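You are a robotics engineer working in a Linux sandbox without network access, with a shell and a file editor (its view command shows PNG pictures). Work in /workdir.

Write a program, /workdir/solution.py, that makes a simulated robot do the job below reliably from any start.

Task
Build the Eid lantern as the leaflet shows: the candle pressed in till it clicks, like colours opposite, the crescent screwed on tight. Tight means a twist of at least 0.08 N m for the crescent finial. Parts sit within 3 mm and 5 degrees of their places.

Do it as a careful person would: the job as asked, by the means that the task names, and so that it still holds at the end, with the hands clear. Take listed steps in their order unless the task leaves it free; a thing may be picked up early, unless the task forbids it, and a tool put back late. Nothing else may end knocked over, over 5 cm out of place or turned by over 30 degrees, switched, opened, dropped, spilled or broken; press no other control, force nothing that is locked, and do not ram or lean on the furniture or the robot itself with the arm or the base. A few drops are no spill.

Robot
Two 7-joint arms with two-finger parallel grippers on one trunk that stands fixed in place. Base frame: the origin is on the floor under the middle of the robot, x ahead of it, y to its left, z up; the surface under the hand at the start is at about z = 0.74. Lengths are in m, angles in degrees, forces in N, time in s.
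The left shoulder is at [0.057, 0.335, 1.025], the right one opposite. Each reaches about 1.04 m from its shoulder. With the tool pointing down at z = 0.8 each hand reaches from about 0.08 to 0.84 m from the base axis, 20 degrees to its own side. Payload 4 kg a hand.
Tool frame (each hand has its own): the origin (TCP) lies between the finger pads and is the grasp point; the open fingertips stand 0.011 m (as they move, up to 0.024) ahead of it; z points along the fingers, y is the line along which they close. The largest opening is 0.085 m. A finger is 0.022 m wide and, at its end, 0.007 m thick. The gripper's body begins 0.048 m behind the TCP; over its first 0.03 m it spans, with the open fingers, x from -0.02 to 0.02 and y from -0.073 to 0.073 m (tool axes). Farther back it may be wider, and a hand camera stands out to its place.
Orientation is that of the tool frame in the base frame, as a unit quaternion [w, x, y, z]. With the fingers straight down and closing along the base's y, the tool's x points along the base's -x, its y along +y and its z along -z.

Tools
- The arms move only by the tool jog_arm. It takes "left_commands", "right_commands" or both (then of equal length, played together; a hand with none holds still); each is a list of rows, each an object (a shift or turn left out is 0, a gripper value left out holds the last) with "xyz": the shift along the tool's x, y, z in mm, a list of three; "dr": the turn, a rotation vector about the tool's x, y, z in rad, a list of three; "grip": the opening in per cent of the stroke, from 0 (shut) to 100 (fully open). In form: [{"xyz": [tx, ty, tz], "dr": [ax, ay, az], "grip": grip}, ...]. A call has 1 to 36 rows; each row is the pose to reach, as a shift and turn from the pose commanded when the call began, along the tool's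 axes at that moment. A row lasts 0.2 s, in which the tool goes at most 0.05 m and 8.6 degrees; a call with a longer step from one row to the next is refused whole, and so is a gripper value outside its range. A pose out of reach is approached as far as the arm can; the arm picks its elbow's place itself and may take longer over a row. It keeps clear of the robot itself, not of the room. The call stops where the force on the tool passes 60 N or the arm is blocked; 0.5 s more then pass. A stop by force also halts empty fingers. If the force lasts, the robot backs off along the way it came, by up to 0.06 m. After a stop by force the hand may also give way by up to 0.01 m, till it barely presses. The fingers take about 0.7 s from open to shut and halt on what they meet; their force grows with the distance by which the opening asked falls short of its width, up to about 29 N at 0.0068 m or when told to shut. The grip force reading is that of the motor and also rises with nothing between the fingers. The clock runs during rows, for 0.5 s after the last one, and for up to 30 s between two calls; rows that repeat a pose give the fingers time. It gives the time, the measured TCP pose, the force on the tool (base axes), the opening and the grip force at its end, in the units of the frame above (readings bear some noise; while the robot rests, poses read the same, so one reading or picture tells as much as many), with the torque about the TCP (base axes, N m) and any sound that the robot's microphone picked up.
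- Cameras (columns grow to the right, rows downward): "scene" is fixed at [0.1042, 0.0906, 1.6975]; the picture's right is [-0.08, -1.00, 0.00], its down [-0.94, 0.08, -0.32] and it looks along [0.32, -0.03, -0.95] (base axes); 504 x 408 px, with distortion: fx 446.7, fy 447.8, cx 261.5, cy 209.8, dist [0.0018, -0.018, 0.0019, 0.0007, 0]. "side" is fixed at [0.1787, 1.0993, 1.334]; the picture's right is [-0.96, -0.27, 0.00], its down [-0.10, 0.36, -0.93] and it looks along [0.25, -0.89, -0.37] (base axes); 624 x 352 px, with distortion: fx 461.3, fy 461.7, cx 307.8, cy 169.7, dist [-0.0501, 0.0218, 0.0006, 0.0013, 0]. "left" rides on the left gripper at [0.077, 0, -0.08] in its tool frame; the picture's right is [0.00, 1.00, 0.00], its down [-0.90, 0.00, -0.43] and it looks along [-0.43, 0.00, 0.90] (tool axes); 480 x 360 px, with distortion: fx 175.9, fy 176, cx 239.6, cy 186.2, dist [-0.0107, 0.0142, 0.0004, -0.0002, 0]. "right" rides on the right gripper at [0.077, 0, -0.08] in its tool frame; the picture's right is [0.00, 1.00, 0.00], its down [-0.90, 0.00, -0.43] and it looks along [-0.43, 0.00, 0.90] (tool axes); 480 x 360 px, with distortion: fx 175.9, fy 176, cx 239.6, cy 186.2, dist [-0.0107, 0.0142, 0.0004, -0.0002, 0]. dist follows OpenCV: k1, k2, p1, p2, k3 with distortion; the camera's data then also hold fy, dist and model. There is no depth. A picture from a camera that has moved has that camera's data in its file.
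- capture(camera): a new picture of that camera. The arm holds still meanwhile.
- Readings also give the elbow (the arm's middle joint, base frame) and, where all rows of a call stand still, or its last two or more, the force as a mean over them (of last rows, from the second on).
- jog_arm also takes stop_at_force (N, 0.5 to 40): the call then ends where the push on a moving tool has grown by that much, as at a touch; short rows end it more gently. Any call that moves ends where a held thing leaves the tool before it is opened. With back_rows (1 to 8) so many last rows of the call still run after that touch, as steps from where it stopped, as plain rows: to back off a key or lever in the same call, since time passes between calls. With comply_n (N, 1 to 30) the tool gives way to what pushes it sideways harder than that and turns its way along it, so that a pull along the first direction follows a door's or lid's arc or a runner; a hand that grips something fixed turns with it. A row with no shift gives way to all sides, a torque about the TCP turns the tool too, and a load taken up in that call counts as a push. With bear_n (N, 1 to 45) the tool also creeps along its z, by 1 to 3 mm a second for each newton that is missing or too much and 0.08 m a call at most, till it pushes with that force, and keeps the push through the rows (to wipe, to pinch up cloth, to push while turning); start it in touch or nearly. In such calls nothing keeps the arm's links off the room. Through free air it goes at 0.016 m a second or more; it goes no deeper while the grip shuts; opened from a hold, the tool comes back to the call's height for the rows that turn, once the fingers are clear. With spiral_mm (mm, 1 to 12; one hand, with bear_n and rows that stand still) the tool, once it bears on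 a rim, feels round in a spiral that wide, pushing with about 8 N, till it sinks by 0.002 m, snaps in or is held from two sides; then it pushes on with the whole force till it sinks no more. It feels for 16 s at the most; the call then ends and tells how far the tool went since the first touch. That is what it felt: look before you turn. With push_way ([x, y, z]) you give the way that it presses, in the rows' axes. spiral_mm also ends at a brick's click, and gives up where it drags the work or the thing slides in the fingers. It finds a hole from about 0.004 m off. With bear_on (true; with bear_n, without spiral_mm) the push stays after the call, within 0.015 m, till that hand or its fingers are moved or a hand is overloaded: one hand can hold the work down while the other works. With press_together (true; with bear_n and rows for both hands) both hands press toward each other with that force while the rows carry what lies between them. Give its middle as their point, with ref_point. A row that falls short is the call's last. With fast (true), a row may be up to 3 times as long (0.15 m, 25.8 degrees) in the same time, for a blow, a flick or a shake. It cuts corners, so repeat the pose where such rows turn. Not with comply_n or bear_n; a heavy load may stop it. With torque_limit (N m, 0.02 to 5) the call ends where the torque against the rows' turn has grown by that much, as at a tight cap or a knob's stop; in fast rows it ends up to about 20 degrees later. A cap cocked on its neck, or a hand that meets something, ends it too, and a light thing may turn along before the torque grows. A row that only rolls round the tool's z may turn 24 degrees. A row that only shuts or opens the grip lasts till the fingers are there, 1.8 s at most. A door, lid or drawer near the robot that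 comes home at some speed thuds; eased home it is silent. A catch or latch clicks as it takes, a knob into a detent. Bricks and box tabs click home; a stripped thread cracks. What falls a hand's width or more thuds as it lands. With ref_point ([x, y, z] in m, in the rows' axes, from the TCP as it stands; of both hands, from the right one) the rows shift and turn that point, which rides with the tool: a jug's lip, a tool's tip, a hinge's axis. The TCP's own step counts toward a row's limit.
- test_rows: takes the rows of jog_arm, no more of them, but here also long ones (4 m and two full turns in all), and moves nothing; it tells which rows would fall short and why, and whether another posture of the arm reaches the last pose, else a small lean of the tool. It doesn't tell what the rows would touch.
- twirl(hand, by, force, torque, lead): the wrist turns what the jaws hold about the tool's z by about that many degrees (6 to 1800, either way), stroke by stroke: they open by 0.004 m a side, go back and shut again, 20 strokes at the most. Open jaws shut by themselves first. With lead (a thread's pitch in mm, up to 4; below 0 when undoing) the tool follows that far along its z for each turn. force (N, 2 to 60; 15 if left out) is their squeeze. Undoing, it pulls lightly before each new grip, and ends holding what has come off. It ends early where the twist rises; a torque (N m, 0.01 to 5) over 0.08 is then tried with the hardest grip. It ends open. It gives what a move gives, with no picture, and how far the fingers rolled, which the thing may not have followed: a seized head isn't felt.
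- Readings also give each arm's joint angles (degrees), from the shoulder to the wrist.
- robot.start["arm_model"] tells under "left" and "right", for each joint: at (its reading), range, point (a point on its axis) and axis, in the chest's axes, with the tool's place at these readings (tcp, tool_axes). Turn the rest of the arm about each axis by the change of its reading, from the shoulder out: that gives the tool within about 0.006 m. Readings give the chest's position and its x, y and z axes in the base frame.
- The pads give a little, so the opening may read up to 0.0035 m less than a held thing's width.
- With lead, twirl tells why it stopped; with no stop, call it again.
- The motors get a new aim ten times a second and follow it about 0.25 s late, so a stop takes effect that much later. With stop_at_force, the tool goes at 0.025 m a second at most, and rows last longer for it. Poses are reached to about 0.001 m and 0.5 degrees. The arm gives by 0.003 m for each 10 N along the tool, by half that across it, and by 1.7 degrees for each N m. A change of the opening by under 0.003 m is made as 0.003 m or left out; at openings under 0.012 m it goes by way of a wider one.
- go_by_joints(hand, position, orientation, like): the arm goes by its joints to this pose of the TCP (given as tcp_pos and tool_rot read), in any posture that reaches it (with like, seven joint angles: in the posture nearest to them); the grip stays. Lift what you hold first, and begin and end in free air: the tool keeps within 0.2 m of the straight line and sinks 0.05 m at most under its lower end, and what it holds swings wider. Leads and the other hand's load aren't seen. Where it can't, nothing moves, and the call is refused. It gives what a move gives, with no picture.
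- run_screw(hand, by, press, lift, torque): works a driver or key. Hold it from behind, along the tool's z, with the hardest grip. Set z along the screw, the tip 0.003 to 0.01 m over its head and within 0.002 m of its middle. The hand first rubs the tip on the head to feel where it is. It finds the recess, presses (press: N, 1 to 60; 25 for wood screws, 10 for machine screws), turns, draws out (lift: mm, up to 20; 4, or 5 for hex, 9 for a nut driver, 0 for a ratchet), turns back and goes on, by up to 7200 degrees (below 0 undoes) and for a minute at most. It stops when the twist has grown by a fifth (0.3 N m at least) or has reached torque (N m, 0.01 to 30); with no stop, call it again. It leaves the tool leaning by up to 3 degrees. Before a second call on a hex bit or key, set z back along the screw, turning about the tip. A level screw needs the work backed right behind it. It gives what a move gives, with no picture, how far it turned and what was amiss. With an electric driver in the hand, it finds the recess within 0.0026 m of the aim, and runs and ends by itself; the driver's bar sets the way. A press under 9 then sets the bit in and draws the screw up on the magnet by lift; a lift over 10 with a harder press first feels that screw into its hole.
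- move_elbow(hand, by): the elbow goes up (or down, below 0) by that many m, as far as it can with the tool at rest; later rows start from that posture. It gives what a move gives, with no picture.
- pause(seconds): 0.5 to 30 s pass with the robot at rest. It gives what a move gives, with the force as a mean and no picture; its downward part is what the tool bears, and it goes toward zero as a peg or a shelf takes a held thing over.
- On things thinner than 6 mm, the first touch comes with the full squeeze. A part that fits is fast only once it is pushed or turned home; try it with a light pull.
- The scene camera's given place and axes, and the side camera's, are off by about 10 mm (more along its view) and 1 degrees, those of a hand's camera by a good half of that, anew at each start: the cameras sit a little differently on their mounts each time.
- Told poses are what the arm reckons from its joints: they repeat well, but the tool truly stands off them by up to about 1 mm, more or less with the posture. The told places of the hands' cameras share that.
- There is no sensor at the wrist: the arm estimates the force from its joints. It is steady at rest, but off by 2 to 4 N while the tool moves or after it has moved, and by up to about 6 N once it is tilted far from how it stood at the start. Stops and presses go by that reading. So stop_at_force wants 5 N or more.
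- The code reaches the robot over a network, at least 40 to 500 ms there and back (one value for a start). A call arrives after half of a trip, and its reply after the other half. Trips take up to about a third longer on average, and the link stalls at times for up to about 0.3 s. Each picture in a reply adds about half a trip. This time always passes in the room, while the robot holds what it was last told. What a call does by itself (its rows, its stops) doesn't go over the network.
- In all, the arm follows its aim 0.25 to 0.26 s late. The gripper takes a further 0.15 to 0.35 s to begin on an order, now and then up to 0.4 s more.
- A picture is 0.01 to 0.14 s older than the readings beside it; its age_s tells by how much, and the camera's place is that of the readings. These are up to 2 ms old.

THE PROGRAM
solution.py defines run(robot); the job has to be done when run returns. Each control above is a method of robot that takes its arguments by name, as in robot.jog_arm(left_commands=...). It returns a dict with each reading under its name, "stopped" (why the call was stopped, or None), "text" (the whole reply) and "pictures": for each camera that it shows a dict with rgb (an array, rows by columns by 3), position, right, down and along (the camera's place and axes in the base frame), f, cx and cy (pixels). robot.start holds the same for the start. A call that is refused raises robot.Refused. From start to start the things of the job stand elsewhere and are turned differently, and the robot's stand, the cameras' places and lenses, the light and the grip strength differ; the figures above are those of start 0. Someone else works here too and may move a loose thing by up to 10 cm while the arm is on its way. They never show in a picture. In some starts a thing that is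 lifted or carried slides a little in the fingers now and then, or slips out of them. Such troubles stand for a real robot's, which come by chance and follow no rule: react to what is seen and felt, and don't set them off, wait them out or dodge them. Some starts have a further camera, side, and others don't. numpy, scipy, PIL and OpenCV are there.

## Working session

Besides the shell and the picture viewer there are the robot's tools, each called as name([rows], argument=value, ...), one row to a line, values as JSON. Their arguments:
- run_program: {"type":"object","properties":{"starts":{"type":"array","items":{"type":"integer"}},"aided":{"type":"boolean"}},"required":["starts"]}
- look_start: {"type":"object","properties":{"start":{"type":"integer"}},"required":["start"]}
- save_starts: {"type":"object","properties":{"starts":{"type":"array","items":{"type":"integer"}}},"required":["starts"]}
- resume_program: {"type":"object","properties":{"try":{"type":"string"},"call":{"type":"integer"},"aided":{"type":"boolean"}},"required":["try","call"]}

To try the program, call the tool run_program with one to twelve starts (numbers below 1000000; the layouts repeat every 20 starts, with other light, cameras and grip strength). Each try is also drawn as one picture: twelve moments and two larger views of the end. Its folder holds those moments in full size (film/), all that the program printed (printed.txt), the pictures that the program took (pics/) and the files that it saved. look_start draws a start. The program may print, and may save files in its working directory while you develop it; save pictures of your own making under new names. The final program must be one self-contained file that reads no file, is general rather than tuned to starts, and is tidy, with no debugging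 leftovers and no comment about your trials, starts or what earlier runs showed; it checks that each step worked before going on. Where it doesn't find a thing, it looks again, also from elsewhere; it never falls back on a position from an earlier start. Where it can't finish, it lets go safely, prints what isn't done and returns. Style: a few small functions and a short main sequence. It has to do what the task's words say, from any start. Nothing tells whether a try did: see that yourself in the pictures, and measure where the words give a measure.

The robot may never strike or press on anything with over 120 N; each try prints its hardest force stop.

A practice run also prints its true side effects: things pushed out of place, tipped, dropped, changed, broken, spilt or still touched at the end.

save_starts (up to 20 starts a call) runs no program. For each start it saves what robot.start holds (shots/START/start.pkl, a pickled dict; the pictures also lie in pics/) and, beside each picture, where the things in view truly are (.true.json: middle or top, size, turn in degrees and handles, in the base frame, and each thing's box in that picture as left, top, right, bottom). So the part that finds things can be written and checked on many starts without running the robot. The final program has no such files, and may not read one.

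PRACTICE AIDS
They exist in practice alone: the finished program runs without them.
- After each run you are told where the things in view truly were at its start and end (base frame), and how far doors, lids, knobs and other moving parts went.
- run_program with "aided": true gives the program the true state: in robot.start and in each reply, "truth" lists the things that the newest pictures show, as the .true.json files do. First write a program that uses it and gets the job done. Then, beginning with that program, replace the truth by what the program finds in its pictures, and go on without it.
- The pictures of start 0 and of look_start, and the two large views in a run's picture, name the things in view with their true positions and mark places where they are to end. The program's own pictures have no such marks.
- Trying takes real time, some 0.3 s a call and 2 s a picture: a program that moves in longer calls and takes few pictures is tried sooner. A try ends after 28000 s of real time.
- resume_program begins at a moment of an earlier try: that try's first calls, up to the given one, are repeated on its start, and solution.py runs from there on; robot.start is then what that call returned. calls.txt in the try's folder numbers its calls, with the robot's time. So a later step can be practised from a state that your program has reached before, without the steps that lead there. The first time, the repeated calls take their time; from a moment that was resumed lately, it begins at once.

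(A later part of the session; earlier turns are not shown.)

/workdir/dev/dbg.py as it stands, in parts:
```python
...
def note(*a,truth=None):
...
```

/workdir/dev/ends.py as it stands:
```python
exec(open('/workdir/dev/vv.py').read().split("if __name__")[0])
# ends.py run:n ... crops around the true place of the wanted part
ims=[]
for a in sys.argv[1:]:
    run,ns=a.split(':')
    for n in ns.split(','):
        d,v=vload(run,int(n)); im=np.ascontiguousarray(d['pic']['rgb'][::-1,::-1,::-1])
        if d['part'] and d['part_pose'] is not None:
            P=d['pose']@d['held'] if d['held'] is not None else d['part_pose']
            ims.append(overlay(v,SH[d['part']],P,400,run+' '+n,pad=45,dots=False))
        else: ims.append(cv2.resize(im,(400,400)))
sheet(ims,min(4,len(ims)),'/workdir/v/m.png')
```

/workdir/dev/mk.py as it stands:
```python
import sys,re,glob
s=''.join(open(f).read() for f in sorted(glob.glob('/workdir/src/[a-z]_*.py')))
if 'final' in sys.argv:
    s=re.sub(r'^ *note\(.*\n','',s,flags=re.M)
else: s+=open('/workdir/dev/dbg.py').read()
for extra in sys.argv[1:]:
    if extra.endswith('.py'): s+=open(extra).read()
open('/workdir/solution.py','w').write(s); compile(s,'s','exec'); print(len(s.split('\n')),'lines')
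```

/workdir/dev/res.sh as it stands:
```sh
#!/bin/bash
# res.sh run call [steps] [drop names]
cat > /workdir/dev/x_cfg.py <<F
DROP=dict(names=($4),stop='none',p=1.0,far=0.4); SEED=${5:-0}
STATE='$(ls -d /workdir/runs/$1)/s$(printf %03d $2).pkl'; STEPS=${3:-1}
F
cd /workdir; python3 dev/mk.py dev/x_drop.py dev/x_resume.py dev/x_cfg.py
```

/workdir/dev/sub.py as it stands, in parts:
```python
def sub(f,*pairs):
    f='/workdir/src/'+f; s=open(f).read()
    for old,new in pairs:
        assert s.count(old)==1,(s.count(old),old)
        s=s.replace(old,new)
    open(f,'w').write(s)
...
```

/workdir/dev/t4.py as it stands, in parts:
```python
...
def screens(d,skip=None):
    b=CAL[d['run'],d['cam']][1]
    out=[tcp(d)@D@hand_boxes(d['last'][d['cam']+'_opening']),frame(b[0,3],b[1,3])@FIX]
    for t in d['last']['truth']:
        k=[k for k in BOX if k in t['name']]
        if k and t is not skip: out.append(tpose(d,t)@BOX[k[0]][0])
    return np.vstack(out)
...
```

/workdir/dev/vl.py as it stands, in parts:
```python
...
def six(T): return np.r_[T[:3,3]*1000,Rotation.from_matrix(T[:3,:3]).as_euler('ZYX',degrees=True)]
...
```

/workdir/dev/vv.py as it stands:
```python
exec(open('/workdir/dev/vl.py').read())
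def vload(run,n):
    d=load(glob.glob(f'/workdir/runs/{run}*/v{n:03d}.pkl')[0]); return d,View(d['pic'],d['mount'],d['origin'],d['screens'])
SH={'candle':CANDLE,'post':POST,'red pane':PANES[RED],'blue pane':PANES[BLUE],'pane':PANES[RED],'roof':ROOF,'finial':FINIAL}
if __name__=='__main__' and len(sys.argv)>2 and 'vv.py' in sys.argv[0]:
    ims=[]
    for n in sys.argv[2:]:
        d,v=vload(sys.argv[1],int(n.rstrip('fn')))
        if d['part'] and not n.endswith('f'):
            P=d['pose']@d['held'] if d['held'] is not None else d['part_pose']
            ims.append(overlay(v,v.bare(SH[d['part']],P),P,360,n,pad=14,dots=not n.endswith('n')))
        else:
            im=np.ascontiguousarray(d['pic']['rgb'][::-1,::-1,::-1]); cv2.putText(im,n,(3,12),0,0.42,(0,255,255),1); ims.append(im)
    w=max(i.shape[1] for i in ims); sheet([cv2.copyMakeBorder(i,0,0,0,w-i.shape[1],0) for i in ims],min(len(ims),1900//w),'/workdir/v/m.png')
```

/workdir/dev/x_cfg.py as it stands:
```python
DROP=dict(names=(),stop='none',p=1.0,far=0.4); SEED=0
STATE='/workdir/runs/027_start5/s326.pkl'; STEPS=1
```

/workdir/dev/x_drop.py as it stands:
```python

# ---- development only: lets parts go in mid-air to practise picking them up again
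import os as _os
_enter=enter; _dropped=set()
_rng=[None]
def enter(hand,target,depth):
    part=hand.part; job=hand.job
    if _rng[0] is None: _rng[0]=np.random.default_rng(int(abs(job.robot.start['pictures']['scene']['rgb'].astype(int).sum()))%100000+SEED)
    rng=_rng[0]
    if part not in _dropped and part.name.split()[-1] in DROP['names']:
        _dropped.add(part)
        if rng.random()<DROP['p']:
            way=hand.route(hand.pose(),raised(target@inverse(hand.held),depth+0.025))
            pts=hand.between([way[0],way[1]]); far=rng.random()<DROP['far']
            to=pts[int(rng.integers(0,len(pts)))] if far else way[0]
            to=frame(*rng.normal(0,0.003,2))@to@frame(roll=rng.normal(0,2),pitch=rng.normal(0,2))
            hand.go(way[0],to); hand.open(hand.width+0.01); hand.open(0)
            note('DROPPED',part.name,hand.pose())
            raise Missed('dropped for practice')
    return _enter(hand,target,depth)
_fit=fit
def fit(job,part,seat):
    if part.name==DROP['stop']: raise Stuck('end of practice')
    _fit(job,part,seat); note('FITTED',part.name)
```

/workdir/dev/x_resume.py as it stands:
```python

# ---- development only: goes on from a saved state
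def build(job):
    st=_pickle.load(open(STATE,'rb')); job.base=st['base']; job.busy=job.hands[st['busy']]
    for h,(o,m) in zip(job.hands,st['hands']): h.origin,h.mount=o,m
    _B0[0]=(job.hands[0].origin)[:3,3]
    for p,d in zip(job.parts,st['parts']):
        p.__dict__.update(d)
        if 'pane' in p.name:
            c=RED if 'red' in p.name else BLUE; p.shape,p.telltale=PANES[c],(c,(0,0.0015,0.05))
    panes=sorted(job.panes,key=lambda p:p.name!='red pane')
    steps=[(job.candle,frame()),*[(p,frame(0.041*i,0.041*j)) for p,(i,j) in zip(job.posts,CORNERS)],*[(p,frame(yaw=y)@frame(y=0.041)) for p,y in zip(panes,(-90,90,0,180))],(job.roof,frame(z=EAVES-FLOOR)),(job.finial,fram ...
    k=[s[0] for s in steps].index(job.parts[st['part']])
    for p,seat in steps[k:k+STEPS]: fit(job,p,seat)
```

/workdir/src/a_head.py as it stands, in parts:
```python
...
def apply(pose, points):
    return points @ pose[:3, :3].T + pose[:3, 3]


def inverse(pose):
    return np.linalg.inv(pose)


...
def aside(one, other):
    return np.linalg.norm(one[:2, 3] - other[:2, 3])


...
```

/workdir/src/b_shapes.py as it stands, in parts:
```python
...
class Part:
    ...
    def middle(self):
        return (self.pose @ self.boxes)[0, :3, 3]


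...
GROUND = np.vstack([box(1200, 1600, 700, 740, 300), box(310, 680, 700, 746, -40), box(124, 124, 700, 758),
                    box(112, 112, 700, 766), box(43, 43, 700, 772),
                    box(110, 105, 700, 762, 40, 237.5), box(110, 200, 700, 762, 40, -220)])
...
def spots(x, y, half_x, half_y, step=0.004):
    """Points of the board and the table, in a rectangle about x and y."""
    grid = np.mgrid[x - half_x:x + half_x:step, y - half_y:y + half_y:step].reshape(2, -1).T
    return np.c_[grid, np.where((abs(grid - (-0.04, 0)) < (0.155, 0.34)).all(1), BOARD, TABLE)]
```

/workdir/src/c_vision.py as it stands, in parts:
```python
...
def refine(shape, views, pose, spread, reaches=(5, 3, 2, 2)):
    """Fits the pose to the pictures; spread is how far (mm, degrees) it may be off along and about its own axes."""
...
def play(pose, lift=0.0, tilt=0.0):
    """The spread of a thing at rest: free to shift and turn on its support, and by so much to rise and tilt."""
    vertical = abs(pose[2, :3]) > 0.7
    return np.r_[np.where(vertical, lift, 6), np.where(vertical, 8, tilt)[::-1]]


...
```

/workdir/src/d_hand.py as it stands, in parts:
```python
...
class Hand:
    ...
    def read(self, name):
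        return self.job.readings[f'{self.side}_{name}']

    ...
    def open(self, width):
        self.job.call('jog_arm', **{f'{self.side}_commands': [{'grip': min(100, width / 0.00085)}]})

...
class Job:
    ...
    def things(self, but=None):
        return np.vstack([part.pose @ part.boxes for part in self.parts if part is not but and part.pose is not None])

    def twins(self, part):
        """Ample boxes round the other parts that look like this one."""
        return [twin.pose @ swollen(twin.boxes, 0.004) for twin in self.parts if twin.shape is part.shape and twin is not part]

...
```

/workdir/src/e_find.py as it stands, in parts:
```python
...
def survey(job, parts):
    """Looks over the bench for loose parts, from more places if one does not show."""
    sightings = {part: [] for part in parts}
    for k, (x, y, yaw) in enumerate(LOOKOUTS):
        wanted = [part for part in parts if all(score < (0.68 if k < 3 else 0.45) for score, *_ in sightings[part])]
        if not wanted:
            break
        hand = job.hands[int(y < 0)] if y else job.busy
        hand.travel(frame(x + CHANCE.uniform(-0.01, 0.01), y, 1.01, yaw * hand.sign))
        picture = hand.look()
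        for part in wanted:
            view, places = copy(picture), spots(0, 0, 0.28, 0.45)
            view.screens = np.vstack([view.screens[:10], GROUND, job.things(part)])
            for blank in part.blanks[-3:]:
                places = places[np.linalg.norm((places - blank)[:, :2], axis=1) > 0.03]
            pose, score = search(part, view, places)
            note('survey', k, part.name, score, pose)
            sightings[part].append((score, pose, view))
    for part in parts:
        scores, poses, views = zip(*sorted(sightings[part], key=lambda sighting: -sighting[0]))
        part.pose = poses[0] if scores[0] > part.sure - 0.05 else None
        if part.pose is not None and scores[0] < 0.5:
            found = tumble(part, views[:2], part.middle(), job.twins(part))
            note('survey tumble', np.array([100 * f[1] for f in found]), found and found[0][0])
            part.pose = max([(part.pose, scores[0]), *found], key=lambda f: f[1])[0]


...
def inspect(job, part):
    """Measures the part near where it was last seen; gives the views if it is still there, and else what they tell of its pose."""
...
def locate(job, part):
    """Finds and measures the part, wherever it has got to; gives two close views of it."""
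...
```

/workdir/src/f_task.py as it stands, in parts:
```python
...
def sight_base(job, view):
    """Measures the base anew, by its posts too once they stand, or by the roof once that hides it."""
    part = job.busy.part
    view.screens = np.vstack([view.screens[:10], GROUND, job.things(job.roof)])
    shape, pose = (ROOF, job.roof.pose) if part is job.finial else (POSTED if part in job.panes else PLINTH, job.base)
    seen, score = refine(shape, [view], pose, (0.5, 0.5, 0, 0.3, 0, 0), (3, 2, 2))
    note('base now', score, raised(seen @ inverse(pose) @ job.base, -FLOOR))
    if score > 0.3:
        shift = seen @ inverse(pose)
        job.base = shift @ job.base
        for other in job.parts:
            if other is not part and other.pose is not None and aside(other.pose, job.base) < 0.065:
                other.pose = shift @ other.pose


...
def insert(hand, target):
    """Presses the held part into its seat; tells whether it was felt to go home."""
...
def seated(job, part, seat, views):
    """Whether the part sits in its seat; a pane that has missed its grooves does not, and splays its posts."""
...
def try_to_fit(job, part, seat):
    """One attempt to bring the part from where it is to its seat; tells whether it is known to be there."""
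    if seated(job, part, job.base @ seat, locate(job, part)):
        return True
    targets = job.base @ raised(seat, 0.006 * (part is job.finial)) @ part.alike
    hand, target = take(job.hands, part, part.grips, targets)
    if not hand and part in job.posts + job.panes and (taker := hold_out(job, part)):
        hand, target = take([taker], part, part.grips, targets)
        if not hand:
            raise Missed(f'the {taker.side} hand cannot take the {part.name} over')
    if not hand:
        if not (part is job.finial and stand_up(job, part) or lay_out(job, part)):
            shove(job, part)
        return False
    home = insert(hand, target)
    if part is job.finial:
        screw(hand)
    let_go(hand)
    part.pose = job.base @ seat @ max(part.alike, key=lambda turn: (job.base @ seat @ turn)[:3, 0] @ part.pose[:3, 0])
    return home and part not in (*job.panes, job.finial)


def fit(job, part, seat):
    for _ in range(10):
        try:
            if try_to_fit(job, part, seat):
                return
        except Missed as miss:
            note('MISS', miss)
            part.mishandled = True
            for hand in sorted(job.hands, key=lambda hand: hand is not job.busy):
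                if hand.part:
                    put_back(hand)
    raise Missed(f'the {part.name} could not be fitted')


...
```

resume_program(try="027_start5", call=326, aided=true)

```text
start 5: the program crashed; ended at 789 s after 73 calls; force stops 0; side effects: lantern pane1 is still touched; picture: runs/028_start5/film.png
truly, at the start (base frame, m): corner post middle [0.522, 0.177, 0.812], turned -90.0 degrees; corner post middle [0.522, 0.112, 0.812], turned -90.0 degrees; corner post middle [0.592, 0.177, 0.812], turned -90.0 degrees; corner post middle [0.592, 0.112, 0.812], turned -90.0 degrees; red window pane middle [0.522, -0.263, 0.797], turned -90.0 degrees; blue window pane middle [0.522, -0.363, 0.797], turned -90.0 degrees; red window pane middle [0.592, -0.363, 0.797], turned -90.0 degrees; blue window pane middle [0.592, -0.263, 0.797], turned -90.0 degrees; lantern roof middle [0.39, 0.083, 0.778], turned 89.0 degrees; battery candle middle [0.481, -0.273, 0.764], turned -134.0 degrees; crescent finial middle [0.348, -0.078, 0.759], turned -139.0 degrees; lantern jig middle [0.477, -0.093, 0.751], turned -90.0 degrees; lantern base middle [0.517, -0.093, 0.759], turned -90.0 degrees; leaflet middle [0.805, -0.122, 0.873], turned -85.0 degrees
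truly, at the end (base frame, m): corner post middle [0.557, -0.052, 0.816], turned -178.0 degrees; corner post middle [0.557, -0.134, 0.816], turned -89.0 degrees; corner post middle [0.475, -0.052, 0.816], turned -90.0 degrees; corner post middle [0.475, -0.134, 0.816], turned -90.0 degrees; red window pane middle [0.557, -0.093, 0.817], turned -90.0 degrees; blue window pane middle [0.38, -0.005, 0.985], turned -180.0 degrees; red window pane middle [0.475, -0.094, 0.817], turned -89.0 degrees; blue window pane middle [0.515, -0.053, 0.817], turned -180.0 degrees; lantern roof middle [0.389, 0.083, 0.778], turned 89.0 degrees; battery candle middle [0.516, -0.093, 0.785], turned -98.0 degrees; crescent finial middle [0.349, -0.076, 0.759], turned -139.0 degrees; lantern base middle [0.516, -0.093, 0.759], turned -90.0 degrees; lantern jig middle [0.476, -0.093, 0.751], turned -90.0 degrees
Traceback (most recent call last):
  File "solution.py", line 1133, in run
    build(job)
    ~~~~~^^^^^
  File "solution.py", line 1222, in build
    for p,seat in steps[k:k+STEPS]: fit(job,p,seat)
                                    ~~~^^^^^^^^^^^^
  File "solution.py", line 1208, in fit
    _fit(job,part,seat); note('FITTED',part.name)
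    ~~~~^^^^^^^^^^^^^^^
  File "solution.py", line 1102, in fit
    if try_to_fit(job, part, seat):
       ~~~~~~~~~~^^^^^^^^^^^^^^^^^
  File "solution.py", line 1184, in try_to_fit
    _save(job,part); note('TRY call',_calls[0],part.name); return _ttf(job,part,seat)
                                                                  ~~~~^^^^^^^^^^^^^^^
  File "solution.py", line 1091, in try_to_fit
    home = insert(hand, target)
  File "solution.py", line 912, in insert
    part, target = hand.part, enter(hand, target, hand.part.depth)
                              ~~~~~^^^^^^^^^^^^^^^^^^^^^^^^^^^^^^^
  File "solution.py", line 1192, in enter
    if _rng[0] is None: _rng[0]=np.random.default_rng(int(abs(job.robot.start['pictures']['scene']['rgb'].astype(int).sum()))%100000+SEED)
                                                              ~~~~~~~~~~~~~~~~~~~~~~~~~~~^^^^^^^^^
KeyError: 'scene'
```

```bash
cd /workdir; sed -i "s/int(abs(job.robot.start\['pictures'\]\['scene'\]\['rgb'\].astype(int).sum()))%100000+SEED/int(abs(hand.mount).sum()*1e7)+SEED/" dev/x_drop.py; cat > dev/l.sh <<'E'
#!/bin/bash
# l.sh run [pattern] [n] : short log
awk "/${2:-.}/{f=1} f" /workdir/runs/$1*/log.txt | grep -v " cal \| lower \|base now\|tilted\|tumble\|survey\| hold\|held out\|practice\|gripped\|TRY\|pins\|at grip" | head -${3:-40} | cut -c1-${4:-150}
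E
chmod +x dev/l.sh; dev/l.sh 028; dev/res.sh 027_start3 197
```

```text
 631 #2 inspect blue pane 0.182 [15.7 -193.2 804.7 -90.6 2.9 125.0]  TRUE [-31.6 -173.6 758.0] y-179.0 t90
 640 #4 inspect blue pane 0.568 [-32.7 -225.1 755.6 -0.4 -14.1 -87.9]  TRUE [-31.6 -173.6 758.0] y-179.0 t90
 651 #6 inspect blue pane 0.569 [-32.1 -224.2 758.0 0.7 -16.6 -89.7]  TRUE [-31.6 -173.6 758.0] y-179.0 t90
 651 #6 shove right [-0.9 -0.3 0.0] 0.1 [30.9 -150.1 787.3 -160.0 0.0 0.0] 
 671 #6 shoved [-0.4 0.2 -0.1 0.2 0.0 -0.2] [-1.1 -0.4 0.0] 
 680 #8 inspect blue pane 0.563 [-51.7 -226.8 747.2 -180.0 0.3 89.5]  TRUE [-49.6 -175.6 747.0] y180.0 t90
 688 #10 inspect blue pane 0.678 [-51.4 -226.9 747.5 179.8 0.0 90.0]  TRUE [-49.6 -175.6 747.0] y180.0 t90
 688 #10 shove right [-0.2 -1.0 0.0] 0.1 [-46.2 -105.5 772.9 -70.0 0.0 20.0] 
 707 #10 shoved [-0.6 -0.2 0.3 -0.1 -0.0 -0.1] [-1.4 1.4 5.8] 
 714 #12 inspect blue pane 0.658 [-61.1 -292.4 747.1 0.2 -1.6 -89.9]  TRUE [-59.6 -241.6 747.0] y-180.0 t90
 723 #14 inspect blue pane 0.705 [-61.1 -292.5 747.5 -179.9 0.0 90.0]  TRUE [-59.6 -241.6 747.0] y-180.0 t90
 723 #14 shove right [-0.2 -1.0 0.0] 0.1 [-48.2 -168.2 771.3 -100.0 0.0 0.0] 
 743 #14 shoved [0.0 -0.4 -0.2 0.1 -0.2 0.3] [-0.5 -1.8 0.9] 
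 750 #16 inspect blue pane 0.641 [-86.6 -395.1 740.7 170.2 -0.3 84.4]  TRUE [-75.6 -344.6 747.0] y170.0 t84
 750 #16 plan blue pane right 14.6 0.072 [-83.4 -376.7 755.2 -99.8 5.6 -0.3] [-137.4 58.3 973.8 -90.2 45.0 0.0] 
 771 #17 plan blue pane left 12.3 0.003 [-136.9 119.4 1015.8 179.7 -0.5 43.9] [-1.5 -41.4 860.5 -179.9 0.0 0.0] 
1225 lines
```

resume_program(try="027_start3", call=197, aided=true)

```text
start 3: the program ran to its end; ended at 651 s after 147 calls; force stops 0; side effects: none; picture: runs/029_start3/film.png
truly, at the start (base frame, m): corner post middle [0.522, 0.327, 0.812], turned -90.0 degrees; corner post middle [0.522, 0.262, 0.812], turned -90.0 degrees; corner post middle [0.592, 0.327, 0.812], turned -90.0 degrees; corner post middle [0.592, 0.262, 0.812], turned -90.0 degrees; red window pane middle [0.522, -0.113, 0.797], turned -90.0 degrees; blue window pane middle [0.522, -0.213, 0.797], turned -90.0 degrees; red window pane middle [0.592, -0.213, 0.797], turned -90.0 degrees; blue window pane middle [0.592, -0.113, 0.797], turned -90.0 degrees; lantern roof middle [0.396, 0.299, 0.778], turned -76.0 degrees; battery candle middle [0.459, -0.21, 0.764], turned 35.0 degrees; crescent finial middle [0.361, 0.136, 0.759], turned -106.0 degrees; lantern jig middle [0.477, 0.057, 0.751], turned -90.0 degrees; lantern base middle [0.517, 0.057, 0.759], turned -90.0 degrees; leaflet middle [0.799, -0.038, 0.873], turned -99.0 degrees
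truly, at the end (base frame, m): corner post middle [0.557, 0.097, 0.816], turned -90.0 degrees; corner post middle [0.557, 0.015, 0.816], turned -90.0 degrees; corner post middle [0.476, 0.098, 0.816], turned -90.0 degrees; corner post middle [0.475, 0.016, 0.816], turned -91.0 degrees; red window pane middle [0.558, 0.056, 0.817], turned -90.0 degrees; blue window pane middle [0.519, -0.241, 0.807], turned -89.0 degrees; red window pane middle [0.475, 0.057, 0.817], turned -90.0 degrees; blue window pane middle [0.591, -0.113, 0.797], turned -90.0 degrees; lantern roof middle [0.395, 0.299, 0.778], turned -77.0 degrees; battery candle middle [0.516, 0.057, 0.785], turned 37.0 degrees; crescent finial middle [0.36, 0.138, 0.759], turned -106.0 degrees
The lantern is not finished: the red pane could not be fitted.
```

```bash
cd /workdir; dev/l.sh 029
```

```text
 328 #2 inspect red pane 0.539 [53.5 -225.2 764.4 177.9 -0.6 -90.3]  TRUE [74.5 -170.1 797.0] y-90.0 t0
 336 #4 inspect red pane 0.615 [53.5 -224.6 763.5 -2.0 0.0 90.0]  TRUE [74.5 -170.1 797.0] y-90.0 t0
 336 #4 shove right [0.5 0.9 0.0] 0.02 [11.8 -344.7 787.3 150.0 0.0 0.0] 
 350 #4 short [1.3 -6.6 10.0 -0.5 0.3 0.1] [11.8 -344.7 847.3 150.0 0.0 0.0] [-6.5 35.3 -16.8 96.9 13.1 49.6 -46.4] 
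 350 #4 MISS the right arm stopped short (None) 
 355 #6 inspect red pane 0.6 [53.2 -224.6 763.5 -2.0 0.0 90.0]  TRUE [74.5 -170.1 797.0] y-90.0 t0
 355 #6 shove right [0.2 1.0 0.0] 0.02 [38.7 -348.0 787.3 140.0 0.0 0.0] 
 369 #6 shoved [-0.5 0.3 1.2 -0.3 0.2 0.3] [-0.1 -0.7 1.9] 
 377 #8 inspect red pane 0.624 [55.6 -211.6 763.5 -2.1 0.0 90.0]  TRUE [74.5 -170.1 797.0] y-90.0 t0
 377 #8 shove right [0.2 -1.0 0.0] 0.1 [40.7 -188.3 787.3 -170.0 0.0 0.0] 
 395 #8 shoved [-0.4 -40.7 1.1 -0.2 0.1 0.4] [0.8 0.0 1.6] 
 401 #10 inspect red pane 0.569 [62.0 -252.5 762.7 -179.2 -0.2 -89.6]  TRUE [63.5 -304.1 763.0] y-179.0 t90
 411 #12 inspect red pane 0.63 [62.3 -252.5 763.5 0.5 0.0 90.0]  TRUE [63.5 -304.1 763.0] y-179.0 t90
 411 #12 plan red pane right 15 0.072 [63.0 -340.5 776.1 -89.5 0.0 0.0] [-168.5 -232.0 760.1 -120.0 0.0 0.0] 
 423 #12 MISS something is in the way of the red pane 
 429 #14 inspect red pane 0.681 [62.1 -252.7 763.5 1.0 0.0 90.0]  TRUE [63.5 -304.1 763.0] y-179.0 t90
 429 #14 plan red pane right 8.37 0.072 [63.4 -328.0 774.9 -89.0 25.0 0.0] [-157.9 -164.6 809.8 -150.0 -20.0 0.0] 
 442 #14 MISS something is in the way of the red pane 
 447 #16 inspect red pane 0.679 [61.7 -252.5 763.5 1.0 0.0 90.0]  TRUE [63.5 -304.1 763.0] y-179.0 t90
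 447 #16 shove right [0.2 -1.0 0.0] 0.1 [49.7 -230.6 787.3 -170.0 0.0 0.0] 
 467 #16 shoved [0.7 -0.1 -0.1 0.2 -0.2 -0.4] [0.4 2.5 -0.9] 
 474 #18 inspect red pane 0.569 [72.3 -303.3 766.5 -178.5 -0.2 -104.5]  TRUE [74.5 -354.1 755.0] y-178.0 t105
 485 #20 inspect red pane 0.579 [72.2 -305.0 768.6 -178.3 0.1 -106.7]  TRUE [74.5 -354.1 755.0] y-178.0 t105
 485 #20 plan red pane right 3.37 0.072 [73.6 -351.7 767.8 91.7 -16.7 -0.1] [-136.1 -75.3 990.5 -90.1 45.0 0.0] 
 500 #20 MISS something is in the way of the red pane 
 508 #22 inspect red pane 0.603 [72.4 -304.4 767.9 -178.4 0.3 -105.8]  TRUE [74.5 -354.1 755.0] y-179.0 t105
 508 #22 plan red pane right 3.37 0.072 [73.5 -341.5 770.5 91.7 -15.8 -0.3] [-136.2 -82.3 983.4 -90.1 45.0 0.0] 
 521 #22 MISS something is in the way of the red pane 
 529 #24 inspect red pane 0.604 [72.1 -304.4 767.8 -178.4 0.3 -105.8]  TRUE [74.5 -354.1 755.0] y-179.0 t105
 529 #24 plan red pane right 15 0.072 [74.2 -375.2 760.9 -88.3 15.8 0.3] [-159.5 -216.5 760.1 -120.0 0.0 -0.0] 
 546 #24 short [-0.2 0.7 12.2 -0.3 -0.0 0.3] [-159.4 -216.2 800.4 -120.0 0.0 -0.0] [1.0 34.2 -40.2 123.2 38.8 35.8 -9.2] 
 546 #24 MISS the right arm stopped short (stopped in row 15 (right hand): the held thing left the tool; the commanded pose is now the measured one) 
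 553 #26 inspect red pane -0.0792 [79.2 -309.4 760.6 178.8 0.1 -96.3]  TRUE [2.5 -297.1 807.0] y-89.0 t39
 587 #31 inspect red pane 0.665 [-129.0 -152.4 747.5 -29.7 0.0 90.0]  TRUE [-153.5 -197.1 747.0] y150.0 t90
 587 #31 plan red pane right 2.43 0.072 [-151.3 -191.5 760.1 -119.7 0.0 0.0] [-136.1 -75.3 990.5 89.9 -45.0 0.0] 
 608 #32 plan red pane left 15 0.003 [-135.5 -28.9 1013.9 179.8 -0.0 45.1] [-41.0 -0.0 860.5 90.0 0.0 0.0] 
```

```bash
cd /workdir; python3 - <<'E'
exec(open('/workdir/dev/vv.py').read().split("if __name__")[0])
for n in (1,2,4,6,8,10,12,14,16,18):
    d,v=vload('029',n)
    print(n,[(t['name'][:4],np.round(apply(inverse(d['origin']),np.array(t['centre']))*1000),t['tilt']) for t in d['truth'] if 'pane' in t['name'] and t['centre'][1]<-0.15])
E
python3 dev/ends.py 029:3,4,5,6
```

```text
1 [('blue', array([   4., -292.,  807.]), 30), ('red ', array([  52., -278.,  763.]), 90)]
2 [('blue', array([   4., -292.,  807.]), 30), ('red ', array([  52., -278.,  763.]), 90)]
4 [('blue', array([   4., -292.,  807.]), 30), ('red ', array([  52., -278.,  763.]), 90)]
6 [('blue', array([   3., -294.,  807.]), 34), ('red ', array([  52., -278.,  763.]), 90)]
8 [('blue', array([   3., -294.,  807.]), 34), ('red ', array([  54., -264.,  763.]), 90)]
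10 [('blue', array([   3., -294.,  807.]), 34), ('red ', array([  63., -306.,  763.]), 90)]
12 [('blue', array([   3., -294.,  807.]), 34), ('red ', array([  63., -306.,  763.]), 90)]
14 [('blue', array([   3., -295.,  807.]), 34), ('red ', array([  63., -306.,  763.]), 90)]
16 [('blue', array([   3., -295.,  807.]), 35), ('red ', array([  63., -306.,  763.]), 90)]
18 [('blue', array([   3., -296.,  807.]), 35), ('red ', array([  74., -356.,  755.]), 105)]
```

View /workdir/v/m.png

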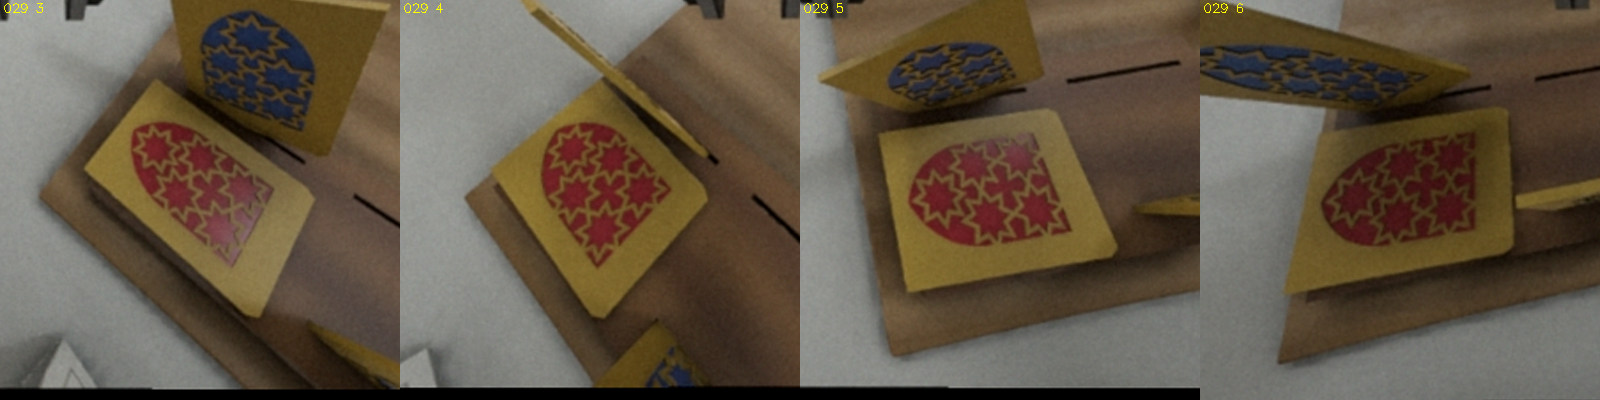

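```bash
cd /workdir; python3 - <<'E'
exec(open('/workdir/dev/vv.py').read().split("if __name__")[0])
for n in range(40,55):
    d,v=vload('027_start3',n)
    print(n,six(d['pose']).round(),[(t['name'][:4],np.round(apply(inverse(d['origin']),np.array(t['centre']))*1000),t['tilt']) for t in d['truth'] if 'blue' in t['name'] and t['centre'][1]<-0.15])
E
```

```text
40 [  91. -230.  904.  -90.    0.   -0.] [('blue', array([   5., -271.,  797.]), 0)]
41 [ -81. -230.  906.  -90.   -0.    0.] [('blue', array([   5., -294.,  807.]), 32)]
42 [  91. -229.  905.  -90.    0.    0.] [('blue', array([   5., -294.,  807.]), 32)]
43 [ 40.   0. 990. -90.   0.   0.] [('blue', array([   5., -294.,  807.]), 32)]
44 [ 42.  -1. 863. -90.   0.   0.] [('blue', array([   6., -293.,  807.]), 31)]
45 [ 42.  -1. 863. -90.   0.   0.] [('blue', array([   6., -293.,  807.]), 31)]
46 [ 42.  -0. 863. -90.   0.  -0.] [('blue', array([   6., -292.,  807.]), 31)]
47 [127. -61. 926. -90.  -0.   0.] [('blue', array([   6., -292.,  807.]), 31)]
48 [-45. -61. 925. -90.  -0.  -0.] [('blue', array([   6., -292.,  807.]), 31)]
49 [ -11. -330.  906.  -90.    0.   -0.] [('blue', array([   6., -292.,  807.]), 31)]
50 [ 161. -329.  905.  -90.   -0.   -0.] [('blue', array([   6., -292.,  807.]), 31)]
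51 [ -11. -330.  906.  -90.   -0.    0.] [('blue', array([   6., -292.,  807.]), 30)]
52 [ 160. -329.  905.  -90.   -0.   -0.] [('blue', array([   6., -292.,  807.]), 30)]
53 [ -15. -332.  906.  -90.   -0.   -0.] [('blue', array([   4., -292.,  807.]), 30)]
54 [ 157. -329.  906.  -90.   -0.    0.] [('blue', array([   4., -292.,  807.]), 30)]
```

```bash
cd /workdir; python3 - <<'E'
import sys; sys.path.insert(0,'dev')
from sub import *
sub('d_hand.py',("    def twins(self",'''    def screened(self, view, part):
        """The view as it serves to look for another part."""
        view = copy(view)
        view.screens = np.vstack([view.screens[:10], GROUND, self.things(part)])
        return view

    def twins(self'''))
sub('e_find.py',("""            view, places = copy(picture), spots(0, 0, 0.28, 0.45)
            view.screens = np.vstack([view.screens[:10], GROUND, job.things(part)])
""","""            view, places = job.screened(picture, part), spots(0, 0, 0.28, 0.45)
"""))
open('/workdir/src/e_find.py','a').write('''def check_neighbours(job, part, views):
    """Measures anew the parts round a fallen one that no longer show where they were."""
    for other in [other for other in job.parts if other is not part and other.pose is not None]:
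        if aside(other.pose, job.base) > 0.065 and np.linalg.norm(other.middle() - part.middle()) < 0.16:
            score = refine(other.shape, [job.screened(view, other) for view in views], other.pose, play(other.pose) / 6)[1]
            note('neighbour', other.name, score, other.pose)
            if score < other.sure + 0.05:
                before, other.mishandled = other.pose, True
                inspect(job, other)
                other.pose = before if other.pose is None else other.pose


''')
sub('f_task.py',("""    part = job.busy.part
    view.screens = np.vstack([view.screens[:10], GROUND, job.things(job.roof)])
""","""    part, view = job.busy.part, job.screened(view, job.roof)
"""),
("""    if seated(job, part, job.base @ seat, locate(job, part)):
        return True
""","""    views = locate(job, part)
    if seated(job, part, job.base @ seat, views):
        return True
    if part.mishandled:
        check_neighbours(job, part, views)
"""),("    for _ in range(10):\n        try:","    for _ in range(20):\n        try:"))
E
tail -c 300 src/e_find.py | cat -A | tail -4; grep -n -B3 "def check_neighbours" src/e_find.py; cat > dev/x_cfg.py <<'E'
DROP=dict(names=('pane',),stop='roof',p=1.0,far=0.3); SEED=1
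E
python3 dev/mk.py dev/x_drop.py dev/x_cfg.py
```

```text
                inspect(job, other)$
                other.pose = before if other.pose is None else other.pose$
$
$
173-    raise Stuck(f'the {part.name} is not to be found')
174-
175-
176:def check_neighbours(job, part, views):
1229 lines
```

run_program(starts=[3,17,7,1,8,14], aided=true)

```text
start 3: the program ran to its end; ended at 1163 s after 544 calls; force stops 0; side effects: none; picture: runs/030_start3/film.png
truly, at the start (base frame, m): corner post middle [0.522, 0.327, 0.812], turned -90.0 degrees; corner post middle [0.522, 0.262, 0.812], turned -90.0 degrees; corner post middle [0.592, 0.327, 0.812], turned -90.0 degrees; corner post middle [0.592, 0.262, 0.812], turned -90.0 degrees; red window pane middle [0.522, -0.113, 0.797], turned -90.0 degrees; blue window pane middle [0.522, -0.213, 0.797], turned -90.0 degrees; red window pane middle [0.592, -0.213, 0.797], turned -90.0 degrees; blue window pane middle [0.592, -0.113, 0.797], turned -90.0 degrees; lantern roof middle [0.396, 0.299, 0.778], turned -76.0 degrees; battery candle middle [0.459, -0.21, 0.764], turned 35.0 degrees; crescent finial middle [0.361, 0.136, 0.759], turned -106.0 degrees; lantern jig middle [0.477, 0.057, 0.751], turned -90.0 degrees; lantern base middle [0.517, 0.057, 0.759], turned -90.0 degrees; leaflet middle [0.799, -0.038, 0.873], turned -99.0 degrees
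truly, at the end (base frame, m): corner post middle [0.556, 0.098, 0.816], turned -90.0 degrees; corner post middle [0.556, 0.016, 0.816], turned -90.0 degrees; corner post middle [0.474, 0.098, 0.816], turned -88.0 degrees; corner post middle [0.474, 0.016, 0.816], turned -90.0 degrees; red window pane middle [0.556, 0.057, 0.817], turned 91.0 degrees; blue window pane middle [0.514, 0.016, 0.817], turned -180.0 degrees; red window pane middle [0.474, 0.057, 0.817], turned 89.0 degrees; blue window pane middle [0.578, 0.002, 0.78], turned -180.0 degrees; lantern roof middle [0.395, 0.3, 0.778], turned -77.0 degrees; battery candle middle [0.515, 0.057, 0.785], turned 57.0 degrees; crescent finial middle [0.36, 0.138, 0.759], turned -107.0 degrees
The lantern is not finished: end of practice.

start 17: the program ran to its end; ended at 762 s after 354 calls; force stops 0; side effects: none; picture: runs/030_start17/film.png
truly, at the start (base frame, m): corner post middle [0.422, 0.327, 0.812], turned -90.0 degrees; corner post middle [0.422, 0.262, 0.812], turned -90.0 degrees; corner post middle [0.492, 0.327, 0.812], turned -90.0 degrees; corner post middle [0.492, 0.262, 0.812], turned -90.0 degrees; red window pane middle [0.422, -0.113, 0.797], turned -90.0 degrees; blue window pane middle [0.422, -0.213, 0.797], turned -90.0 degrees; red window pane middle [0.492, -0.213, 0.797], turned -90.0 degrees; blue window pane middle [0.492, -0.113, 0.797], turned -90.0 degrees; lantern roof middle [0.324, 0.286, 0.778], turned 122.0 degrees; battery candle middle [0.304, 0.051, 0.764], turned -149.0 degrees; crescent finial middle [0.213, -0.134, 0.753], turned 15.0 degrees; lantern base middle [0.417, 0.057, 0.759], turned -90.0 degrees; lantern jig middle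 [0.377, 0.057, 0.751], turned -90.0 degrees; leaflet middle [0.708, -0.033, 0.873], turned -81.0 degrees
truly, at the end (base frame, m): corner post middle [0.458, 0.098, 0.816], turned -90.0 degrees; corner post middle [0.458, 0.016, 0.816], turned -90.0 degrees; corner post middle [0.376, 0.098, 0.816], turned -91.0 degrees; corner post middle [0.375, 0.017, 0.816], turned -90.0 degrees; red window pane middle [0.458, 0.057, 0.817], turned -90.0 degrees; blue window pane middle [0.416, 0.016, 0.817], turned 0.0 degrees; red window pane middle [0.376, 0.058, 0.817], turned -91.0 degrees; blue window pane middle [0.417, 0.098, 0.817], turned 0.0 degrees; lantern roof middle [0.324, 0.286, 0.778], turned 122.0 degrees; battery candle middle [0.417, 0.058, 0.785], turned -155.0 degrees; crescent finial middle [0.212, -0.134, 0.753], turned 15.0 degrees
The lantern is not finished: end of practice.

start 7: the program ran to its end; ended at 1284 s after 512 calls; force stops 0; side effects: none; picture: runs/030_start7/film.png
truly, at the start (base frame, m): corner post middle [0.572, 0.227, 0.812], turned -90.0 degrees; corner post middle [0.572, 0.162, 0.812], turned -90.0 degrees; corner post middle [0.642, 0.227, 0.812], turned -90.0 degrees; corner post middle [0.642, 0.162, 0.812], turned -90.0 degrees; red window pane middle [0.572, -0.213, 0.797], turned -90.0 degrees; blue window pane middle [0.572, -0.313, 0.797], turned -90.0 degrees; red window pane middle [0.642, -0.313, 0.797], turned -90.0 degrees; blue window pane middle [0.642, -0.213, 0.797], turned -90.0 degrees; lantern roof middle [0.398, 0.086, 0.778], turned -96.0 degrees; battery candle middle [0.401, -0.255, 0.764], turned -68.0 degrees; crescent finial middle [0.498, -0.281, 0.759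], turned 30.0 degrees; lantern base middle [0.567, -0.043, 0.759], turned -90.0 degrees; lantern jig middle [0.527, -0.043, 0.751], turned -90.0 degrees; leaflet middle [0.871, -0.148, 0.873], turned -76.0 degrees
truly, at the end (base frame, m): corner post middle [0.611, -0.002, 0.817], turned -90.0 degrees; corner post middle [0.611, -0.084, 0.817], turned -90.0 degrees; corner post middle [0.524, -0.002, 0.817], turned -90.0 degrees; corner post middle [0.524, -0.084, 0.817], turned -90.0 degrees; red window pane middle [0.611, -0.043, 0.817], turned 90.0 degrees; blue window pane middle [0.572, -0.313, 0.797], turned -90.0 degrees; red window pane middle [0.524, -0.043, 0.817], turned -90.0 degrees; blue window pane middle [0.558, -0.021, 0.884], turned 179.0 degrees; lantern roof middle [0.398, 0.086, 0.778], turned -96.0 degrees; battery candle middle [0.567, -0.043, 0.785], turned -82.0 degrees; crescent finial middle [0.5, -0.28, 0.759], turned 30.0 degrees
The lantern is not finished: the blue pane is not to be found.

start 1: the program ran to its end; ended at 783 s after 397 calls; force stops 0; side effects: none; picture: runs/030_start1/film.png
truly, at the start (base frame, m): corner post middle [0.422, 0.177, 0.812], turned -90.0 degrees; corner post middle [0.422, 0.112, 0.812], turned -90.0 degrees; corner post middle [0.492, 0.177, 0.812], turned -90.0 degrees; corner post middle [0.492, 0.112, 0.812], turned -90.0 degrees; red window pane middle [0.422, -0.263, 0.797], turned -90.0 degrees; blue window pane middle [0.422, -0.363, 0.797], turned -90.0 degrees; red window pane middle [0.492, -0.363, 0.797], turned -90.0 degrees; blue window pane middle [0.492, -0.263, 0.797], turned -90.0 degrees; lantern roof middle [0.281, 0.06, 0.778], turned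 86.0 degrees; battery candle middle [0.26, -0.284, 0.764], turned -62.0 degrees; crescent finial middle [0.268, -0.149, 0.759], turned 16.0 degrees; leaflet middle [0.698, -0.105, 0.873], turned -102.0 degrees; lantern base middle [0.417, -0.093, 0.759], turned -90.0 degrees; lantern jig middle [0.377, -0.093, 0.751], turned -90.0 degrees
truly, at the end (base frame, m): corner post middle [0.457, -0.052, 0.816], turned -90.0 degrees; corner post middle [0.457, -0.134, 0.816], turned -91.0 degrees; corner post middle [0.375, -0.051, 0.816], turned -90.0 degrees; corner post middle [0.375, -0.133, 0.816], turned -90.0 degrees; red window pane middle [0.457, -0.092, 0.817], turned 90.0 degrees; blue window pane middle [0.415, -0.134, 0.817], turned 0.0 degrees; red window pane middle [0.375, -0.092, 0.817], turned -90.0 degrees; blue window pane middle [0.416, -0.051, 0.817], turned 180.0 degrees; lantern roof middle [0.281, 0.06, 0.778], turned 86.0 degrees; battery candle middle [0.416, -0.093, 0.785], turned -58.0 degrees; crescent finial middle [0.27, -0.149, 0.759], turned 16.0 degrees
The lantern is not finished: end of practice.

start 8: the program ran to its end; ended at 745 s after 376 calls; force stops 0; side effects: none; picture: runs/030_start8/film.png
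truly, at the start (base frame, m): corner post middle [0.422, 0.327, 0.812], turned -90.0 degrees; corner post middle [0.422, 0.262, 0.812], turned -90.0 degrees; corner post middle [0.492, 0.327, 0.812], turned -90.0 degrees; corner post middle [0.492, 0.262, 0.812], turned -90.0 degrees; red window pane middle [0.422, -0.113, 0.797], turned -90.0 degrees; blue window pane middle [0.422, -0.213, 0.797], turned -90.0 degrees; red window pane middle [0.492, -0.213, 0.797], turned -90.0 degrees; blue window pane middle [0.492, -0.113, 0.797], turned -90.0 degrees; lantern roof middle [0.288, 0.191, 0.778], turned 175.0 degrees; battery candle middle [0.274, -0.024, 0.764], turned 0.0 degrees; crescent finial middle [0.329, -0.233, 0.759], turned 33.0 degrees; lantern base middle [0.417, 0.057, 0.759], turned -90.0 degrees; leaflet middle [0.718, 0.02, 0.873], turned -79.0 degrees; lantern jig middle [0.377, 0.057, 0.751], turned -90.0 degrees
truly, at the end (base frame, m): corner post middle [0.458, 0.098, 0.816], turned -180.0 degrees; corner post middle [0.458, 0.016, 0.816], turned -90.0 degrees; corner post middle [0.376, 0.098, 0.816], turned -90.0 degrees; corner post middle [0.376, 0.016, 0.816], turned -90.0 degrees; red window pane middle [0.459, 0.057, 0.817], turned -91.0 degrees; blue window pane middle [0.417, 0.016, 0.817], turned -180.0 degrees; red window pane middle [0.377, 0.057, 0.817], turned 90.0 degrees; blue window pane middle [0.417, 0.098, 0.817], turned -180.0 degrees; lantern roof middle [0.288, 0.191, 0.778], turned 175.0 degrees; battery candle middle [0.417, 0.057, 0.785], turned -3.0 degrees; crescent finial middle [0.331, -0.232, 0.759], turned 34.0 degrees
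The lantern is not finished: end of practice.

start 14: the program ran to its end; ended at 823 s after 414 calls; force stops 0; side effects: none; picture: runs/030_start14/film.png
truly, at the start (base frame, m): corner post middle [0.522, 0.277, 0.812], turned -90.0 degrees; corner post middle [0.522, 0.212, 0.812], turned -90.0 degrees; corner post middle [0.592, 0.277, 0.812], turned -90.0 degrees; corner post middle [0.592, 0.212, 0.812], turned -90.0 degrees; red window pane middle [0.522, -0.163, 0.797], turned -90.0 degrees; blue window pane middle [0.522, -0.263, 0.797], turned -90.0 degrees; red window pane middle [0.592, -0.263, 0.797], turned -90.0 degrees; blue window pane middle [0.592, -0.163, 0.797], turned -90.0 degrees; lantern roof middle [0.373, 0.051, 0.778], turned 75.0 degrees; battery candle middle [0.427, -0.086, 0.764], turned 73.0 degrees; crescent finial middle [0.467, -0.273, 0.759], turned 158.0 degrees; lantern base middle [0.517, 0.007, 0.759], turned -90.0 degrees; lantern jig middle [0.477, 0.007, 0.751], turned -90.0 degrees; leaflet middle [0.791, 0.059, 0.873], turned -98.0 degrees
truly, at the end (base frame, m): corner post middle [0.558, 0.048, 0.816], turned -90.0 degrees; corner post middle [0.558, -0.034, 0.816], turned -91.0 degrees; corner post middle [0.476, 0.049, 0.816], turned -92.0 degrees; corner post middle [0.476, -0.033, 0.816], turned -90.0 degrees; red window pane middle [0.558, 0.007, 0.817], turned -91.0 degrees; blue window pane middle [0.516, -0.033, 0.817], turned 180.0 degrees; red window pane middle [0.476, 0.007, 0.817], turned -90.0 degrees; blue window pane middle [0.518, 0.049, 0.817], turned 180.0 degrees; lantern roof middle [0.373, 0.051, 0.778], turned 75.0 degrees; battery candle middle [0.517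, 0.007, 0.785], turned 70.0 degrees; crescent finial middle [0.469, -0.274, 0.759], turned 158.0 degrees
The lantern is not finished: end of practice.
```

```bash
cd /workdir; dev/l.sh 030_start3 "DROPPED blue" 70 | tail -32; grep -c . runs/030_start3/log.txt; grep "neighbour" runs/030*/log.txt | awk '{print $(NF-6)}' | sort -n | tr '\n' ' '
```

```text
 777 #93 DROPPED blue pane [73.5 -165.0 1010.5 -90.1 1.5 -2.4] 
 782 #95 inspect blue pane -0.0222 [74.3 -169.6 746.0 90.0 0.0 0.0]  TRUE [62.0 -55.0 780.0] y-179.0 t90
 862 #104 inspect blue pane 0.0835 [59.2 -34.0 770.4 -92.8 24.0 84.7]  TRUE [62.0 -55.0 780.0] y-179.0 t90
 941 #113 inspect blue pane 0.484 [2.7 -269.7 746.8 -90.1 0.1 -2.5]  TRUE [5.0 -270.0 797.0] y-90.0 t1
 941 #113 neighbour blue pane 0.594 [5.0 -270.0 746.0 90.0 0.0 0.0] 
 941 #113 plan blue pane right 6.93 0.003 [6.8 -269.8 841.2 -90.1 0.1 -2.5] [-0.0 40.9 860.5 179.9 0.0 0.0] 
 952 #113 short [7.3 -310.3 -13.5 89.9 0.2 -2.6] [0.4 40.9 989.3 179.9 0.0 0.0] [-18.1 40.3 -58.8 81.2 32.7 79.5 48.4] 
 952 #113 MISS the right arm stopped short (stopped in row 5 (right hand): the held thing left the tool; the commanded pose is now the measured one) 
 957 #115 inspect blue pane 0.558 [0.8 -269.4 746.7 90.1 -0.1 0.7]  TRUE [2.0 -270.0 797.0] y-90.0 t0
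 957 #115 neighbour blue pane 0.621 [5.0 -270.0 746.0 90.0 0.0 0.0] 
 957 #115 plan blue pane right 5.59 0.003 [1.9 -269.6 841.1 -89.9 0.1 -0.7] [-0.0 40.9 860.5 179.9 0.0 0.0] 
 994 #118 inspect blue pane 0.403 [-3.1 40.4 766.3 -0.0 0.0 0.0]  TRUE [-3.0 41.0 817.0] y-180.0 t0
 994 #118 FITTED blue pane 
1005 #120 inspect blue pane 0.0235 [8.2 -269.9 746.0 90.0 0.0 0.0]  TRUE [60.0 -55.0 780.0] y-180.0 t90
1073 #129 inspect blue pane 0.386 [-6.7 40.7 767.2 -0.2 3.7 0.3]  TRUE [-3.0 41.0 817.0] y-180.0 t0
1078 #129 plan blue pane right 8.72 0.003 [-0.6 40.2 861.5 179.8 -3.7 -0.3] [-2.5 -41.1 860.5 180.0 0.0 0.0] 
1091 #129 DROPPED blue pane [1.2 41.4 1009.6 179.6 -6.5 0.9] 
1104 #131 inspect blue pane 0.375 [-5.6 41.2 766.9 -0.6 3.7 0.2]  TRUE [-2.0 41.0 817.0] y179.0 t0
1104 #131 plan blue pane left 8.5 0.003 [0.5 40.7 861.2 179.4 -3.7 -0.2] [-2.5 -41.1 860.5 180.0 0.0 0.0] 
1115 #131 short [2.6 82.6 4.5 -0.8 -3.2 -0.3] [-2.8 -41.1 989.6 180.0 0.0 0.0] [5.8 37.3 -38.5 71.4 20.7 81.3 -41.6] 
1115 #131 MISS the left arm stopped short (stopped in row 4 (left hand): the held thing left the tool; the commanded pose is now the measured one) 
1120 #133 inspect blue pane 0.353 [-6.1 40.9 766.9 0.5 3.7 0.3]  TRUE [-3.0 41.0 817.0] y180.0 t0
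1127 #133 plan blue pane right 8.75 0.003 [-0.1 40.5 861.2 -179.5 -3.7 -0.3] [-2.5 -41.1 860.5 180.0 0.0 0.0] 
1149 #135 PUSH AGAIN 
1156 #137 inspect blue pane 0.331 [-2.6 -41.8 766.3 -0.3 0.0 0.0]  TRUE [-3.0 -41.0 817.0] y-180.0 t0
1156 #137 FITTED blue pane 
315
0 0 0 0 0 0.0776 0.142 0.144 0.165 0.176 0.176 0.193 0.239 0.25 0.251 0.253 0.303 0.315 0.316 0.318 0.336 0.355 0.362 0.377 0.385 0.396 0.4 0.407 0.421 0.421 0.436 0.438 0.49 0.508 0.537 0.594 0.594 0.612 0.618 0.621 0.627 0.638 0.641 0.648 0.66 0.668 0.674 0.679 0.698 0.709 
```

```bash
cd /workdir; dev/l.sh 030_start7 "DROPPED blue" 14; for s in 17 1 8 14; do echo $s; grep "MISS\|shove \|short" runs/030_start$s/log.txt | grep -v practice | cut -c1-150; done
```

```text
 693 #87 DROPPED blue pane [12.1 24.4 1009.6 -173.4 -0.7 0.6] 
 701 #89 inspect blue pane -0.0326 [74.9 -170.4 746.0 90.1 0.0 0.0]  TRUE [5.0 -270.0 797.0] y-90.0 t0
 787 #98 inspect blue pane -0.0845 [-112.1 -97.0 747.6 33.4 0.7 79.9]  TRUE [-43.0 0.0 817.0] y-90.0 t3
 867 #107 inspect blue pane 0.00496 [-106.7 171.0 775.7 -149.5 79.7 -57.0]  TRUE [-43.0 0.0 817.0] y-90.0 t3
 954 #116 inspect blue pane -0.0871 [11.4 186.9 745.9 37.2 1.0 77.3]  TRUE [44.0 0.0 817.0] y90.0 t3
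1044 #125 inspect blue pane -0.0903 [31.0 -66.1 743.9 -77.9 -10.5 49.9]  TRUE [44.0 0.0 817.0] y90.0 t3
1124 #134 inspect blue pane -0.07 [-114.3 -97.1 747.8 38.2 -1.0 86.9]  TRUE [-43.0 0.0 817.0] y-90.0 t3
1195 #143 inspect blue pane -0.00402 [-109.8 116.8 755.5 -95.3 -5.3 -14.8]  TRUE [-43.0 0.0 817.0] y-90.0 t3
1280 #152 inspect blue pane -0.0703 [65.6 -167.6 741.5 84.0 -0.0 90.0]  TRUE [5.0 -270.0 797.0] y-90.0 t0
17
1
8
 113 #22 MISS the candle has moved 
 506 #72 short [5.3 1.0 -42.0 0.0 0.2 3.9] [67.8 -171.3 1010.0 -89.7 0.2 -3.9] [21.0 27.7 -8.2 85.3 3.9 67.3 60.7] 
 506 #72 MISS the right arm stopped short (stopped in row 4 (right hand): the held thing left the tool; the commanded pose is now the measured one) 
 644 #88 shove left [-1.0 0.0 0.0] 0.1 [13.3 -92.4 773.6 90.0 -20.0 0.0] 
14
 288 #48 shove left [-0.9 -0.3 0.0] 0.02 [125.1 152.2 771.3 -160.0 0.0 0.0] 
```

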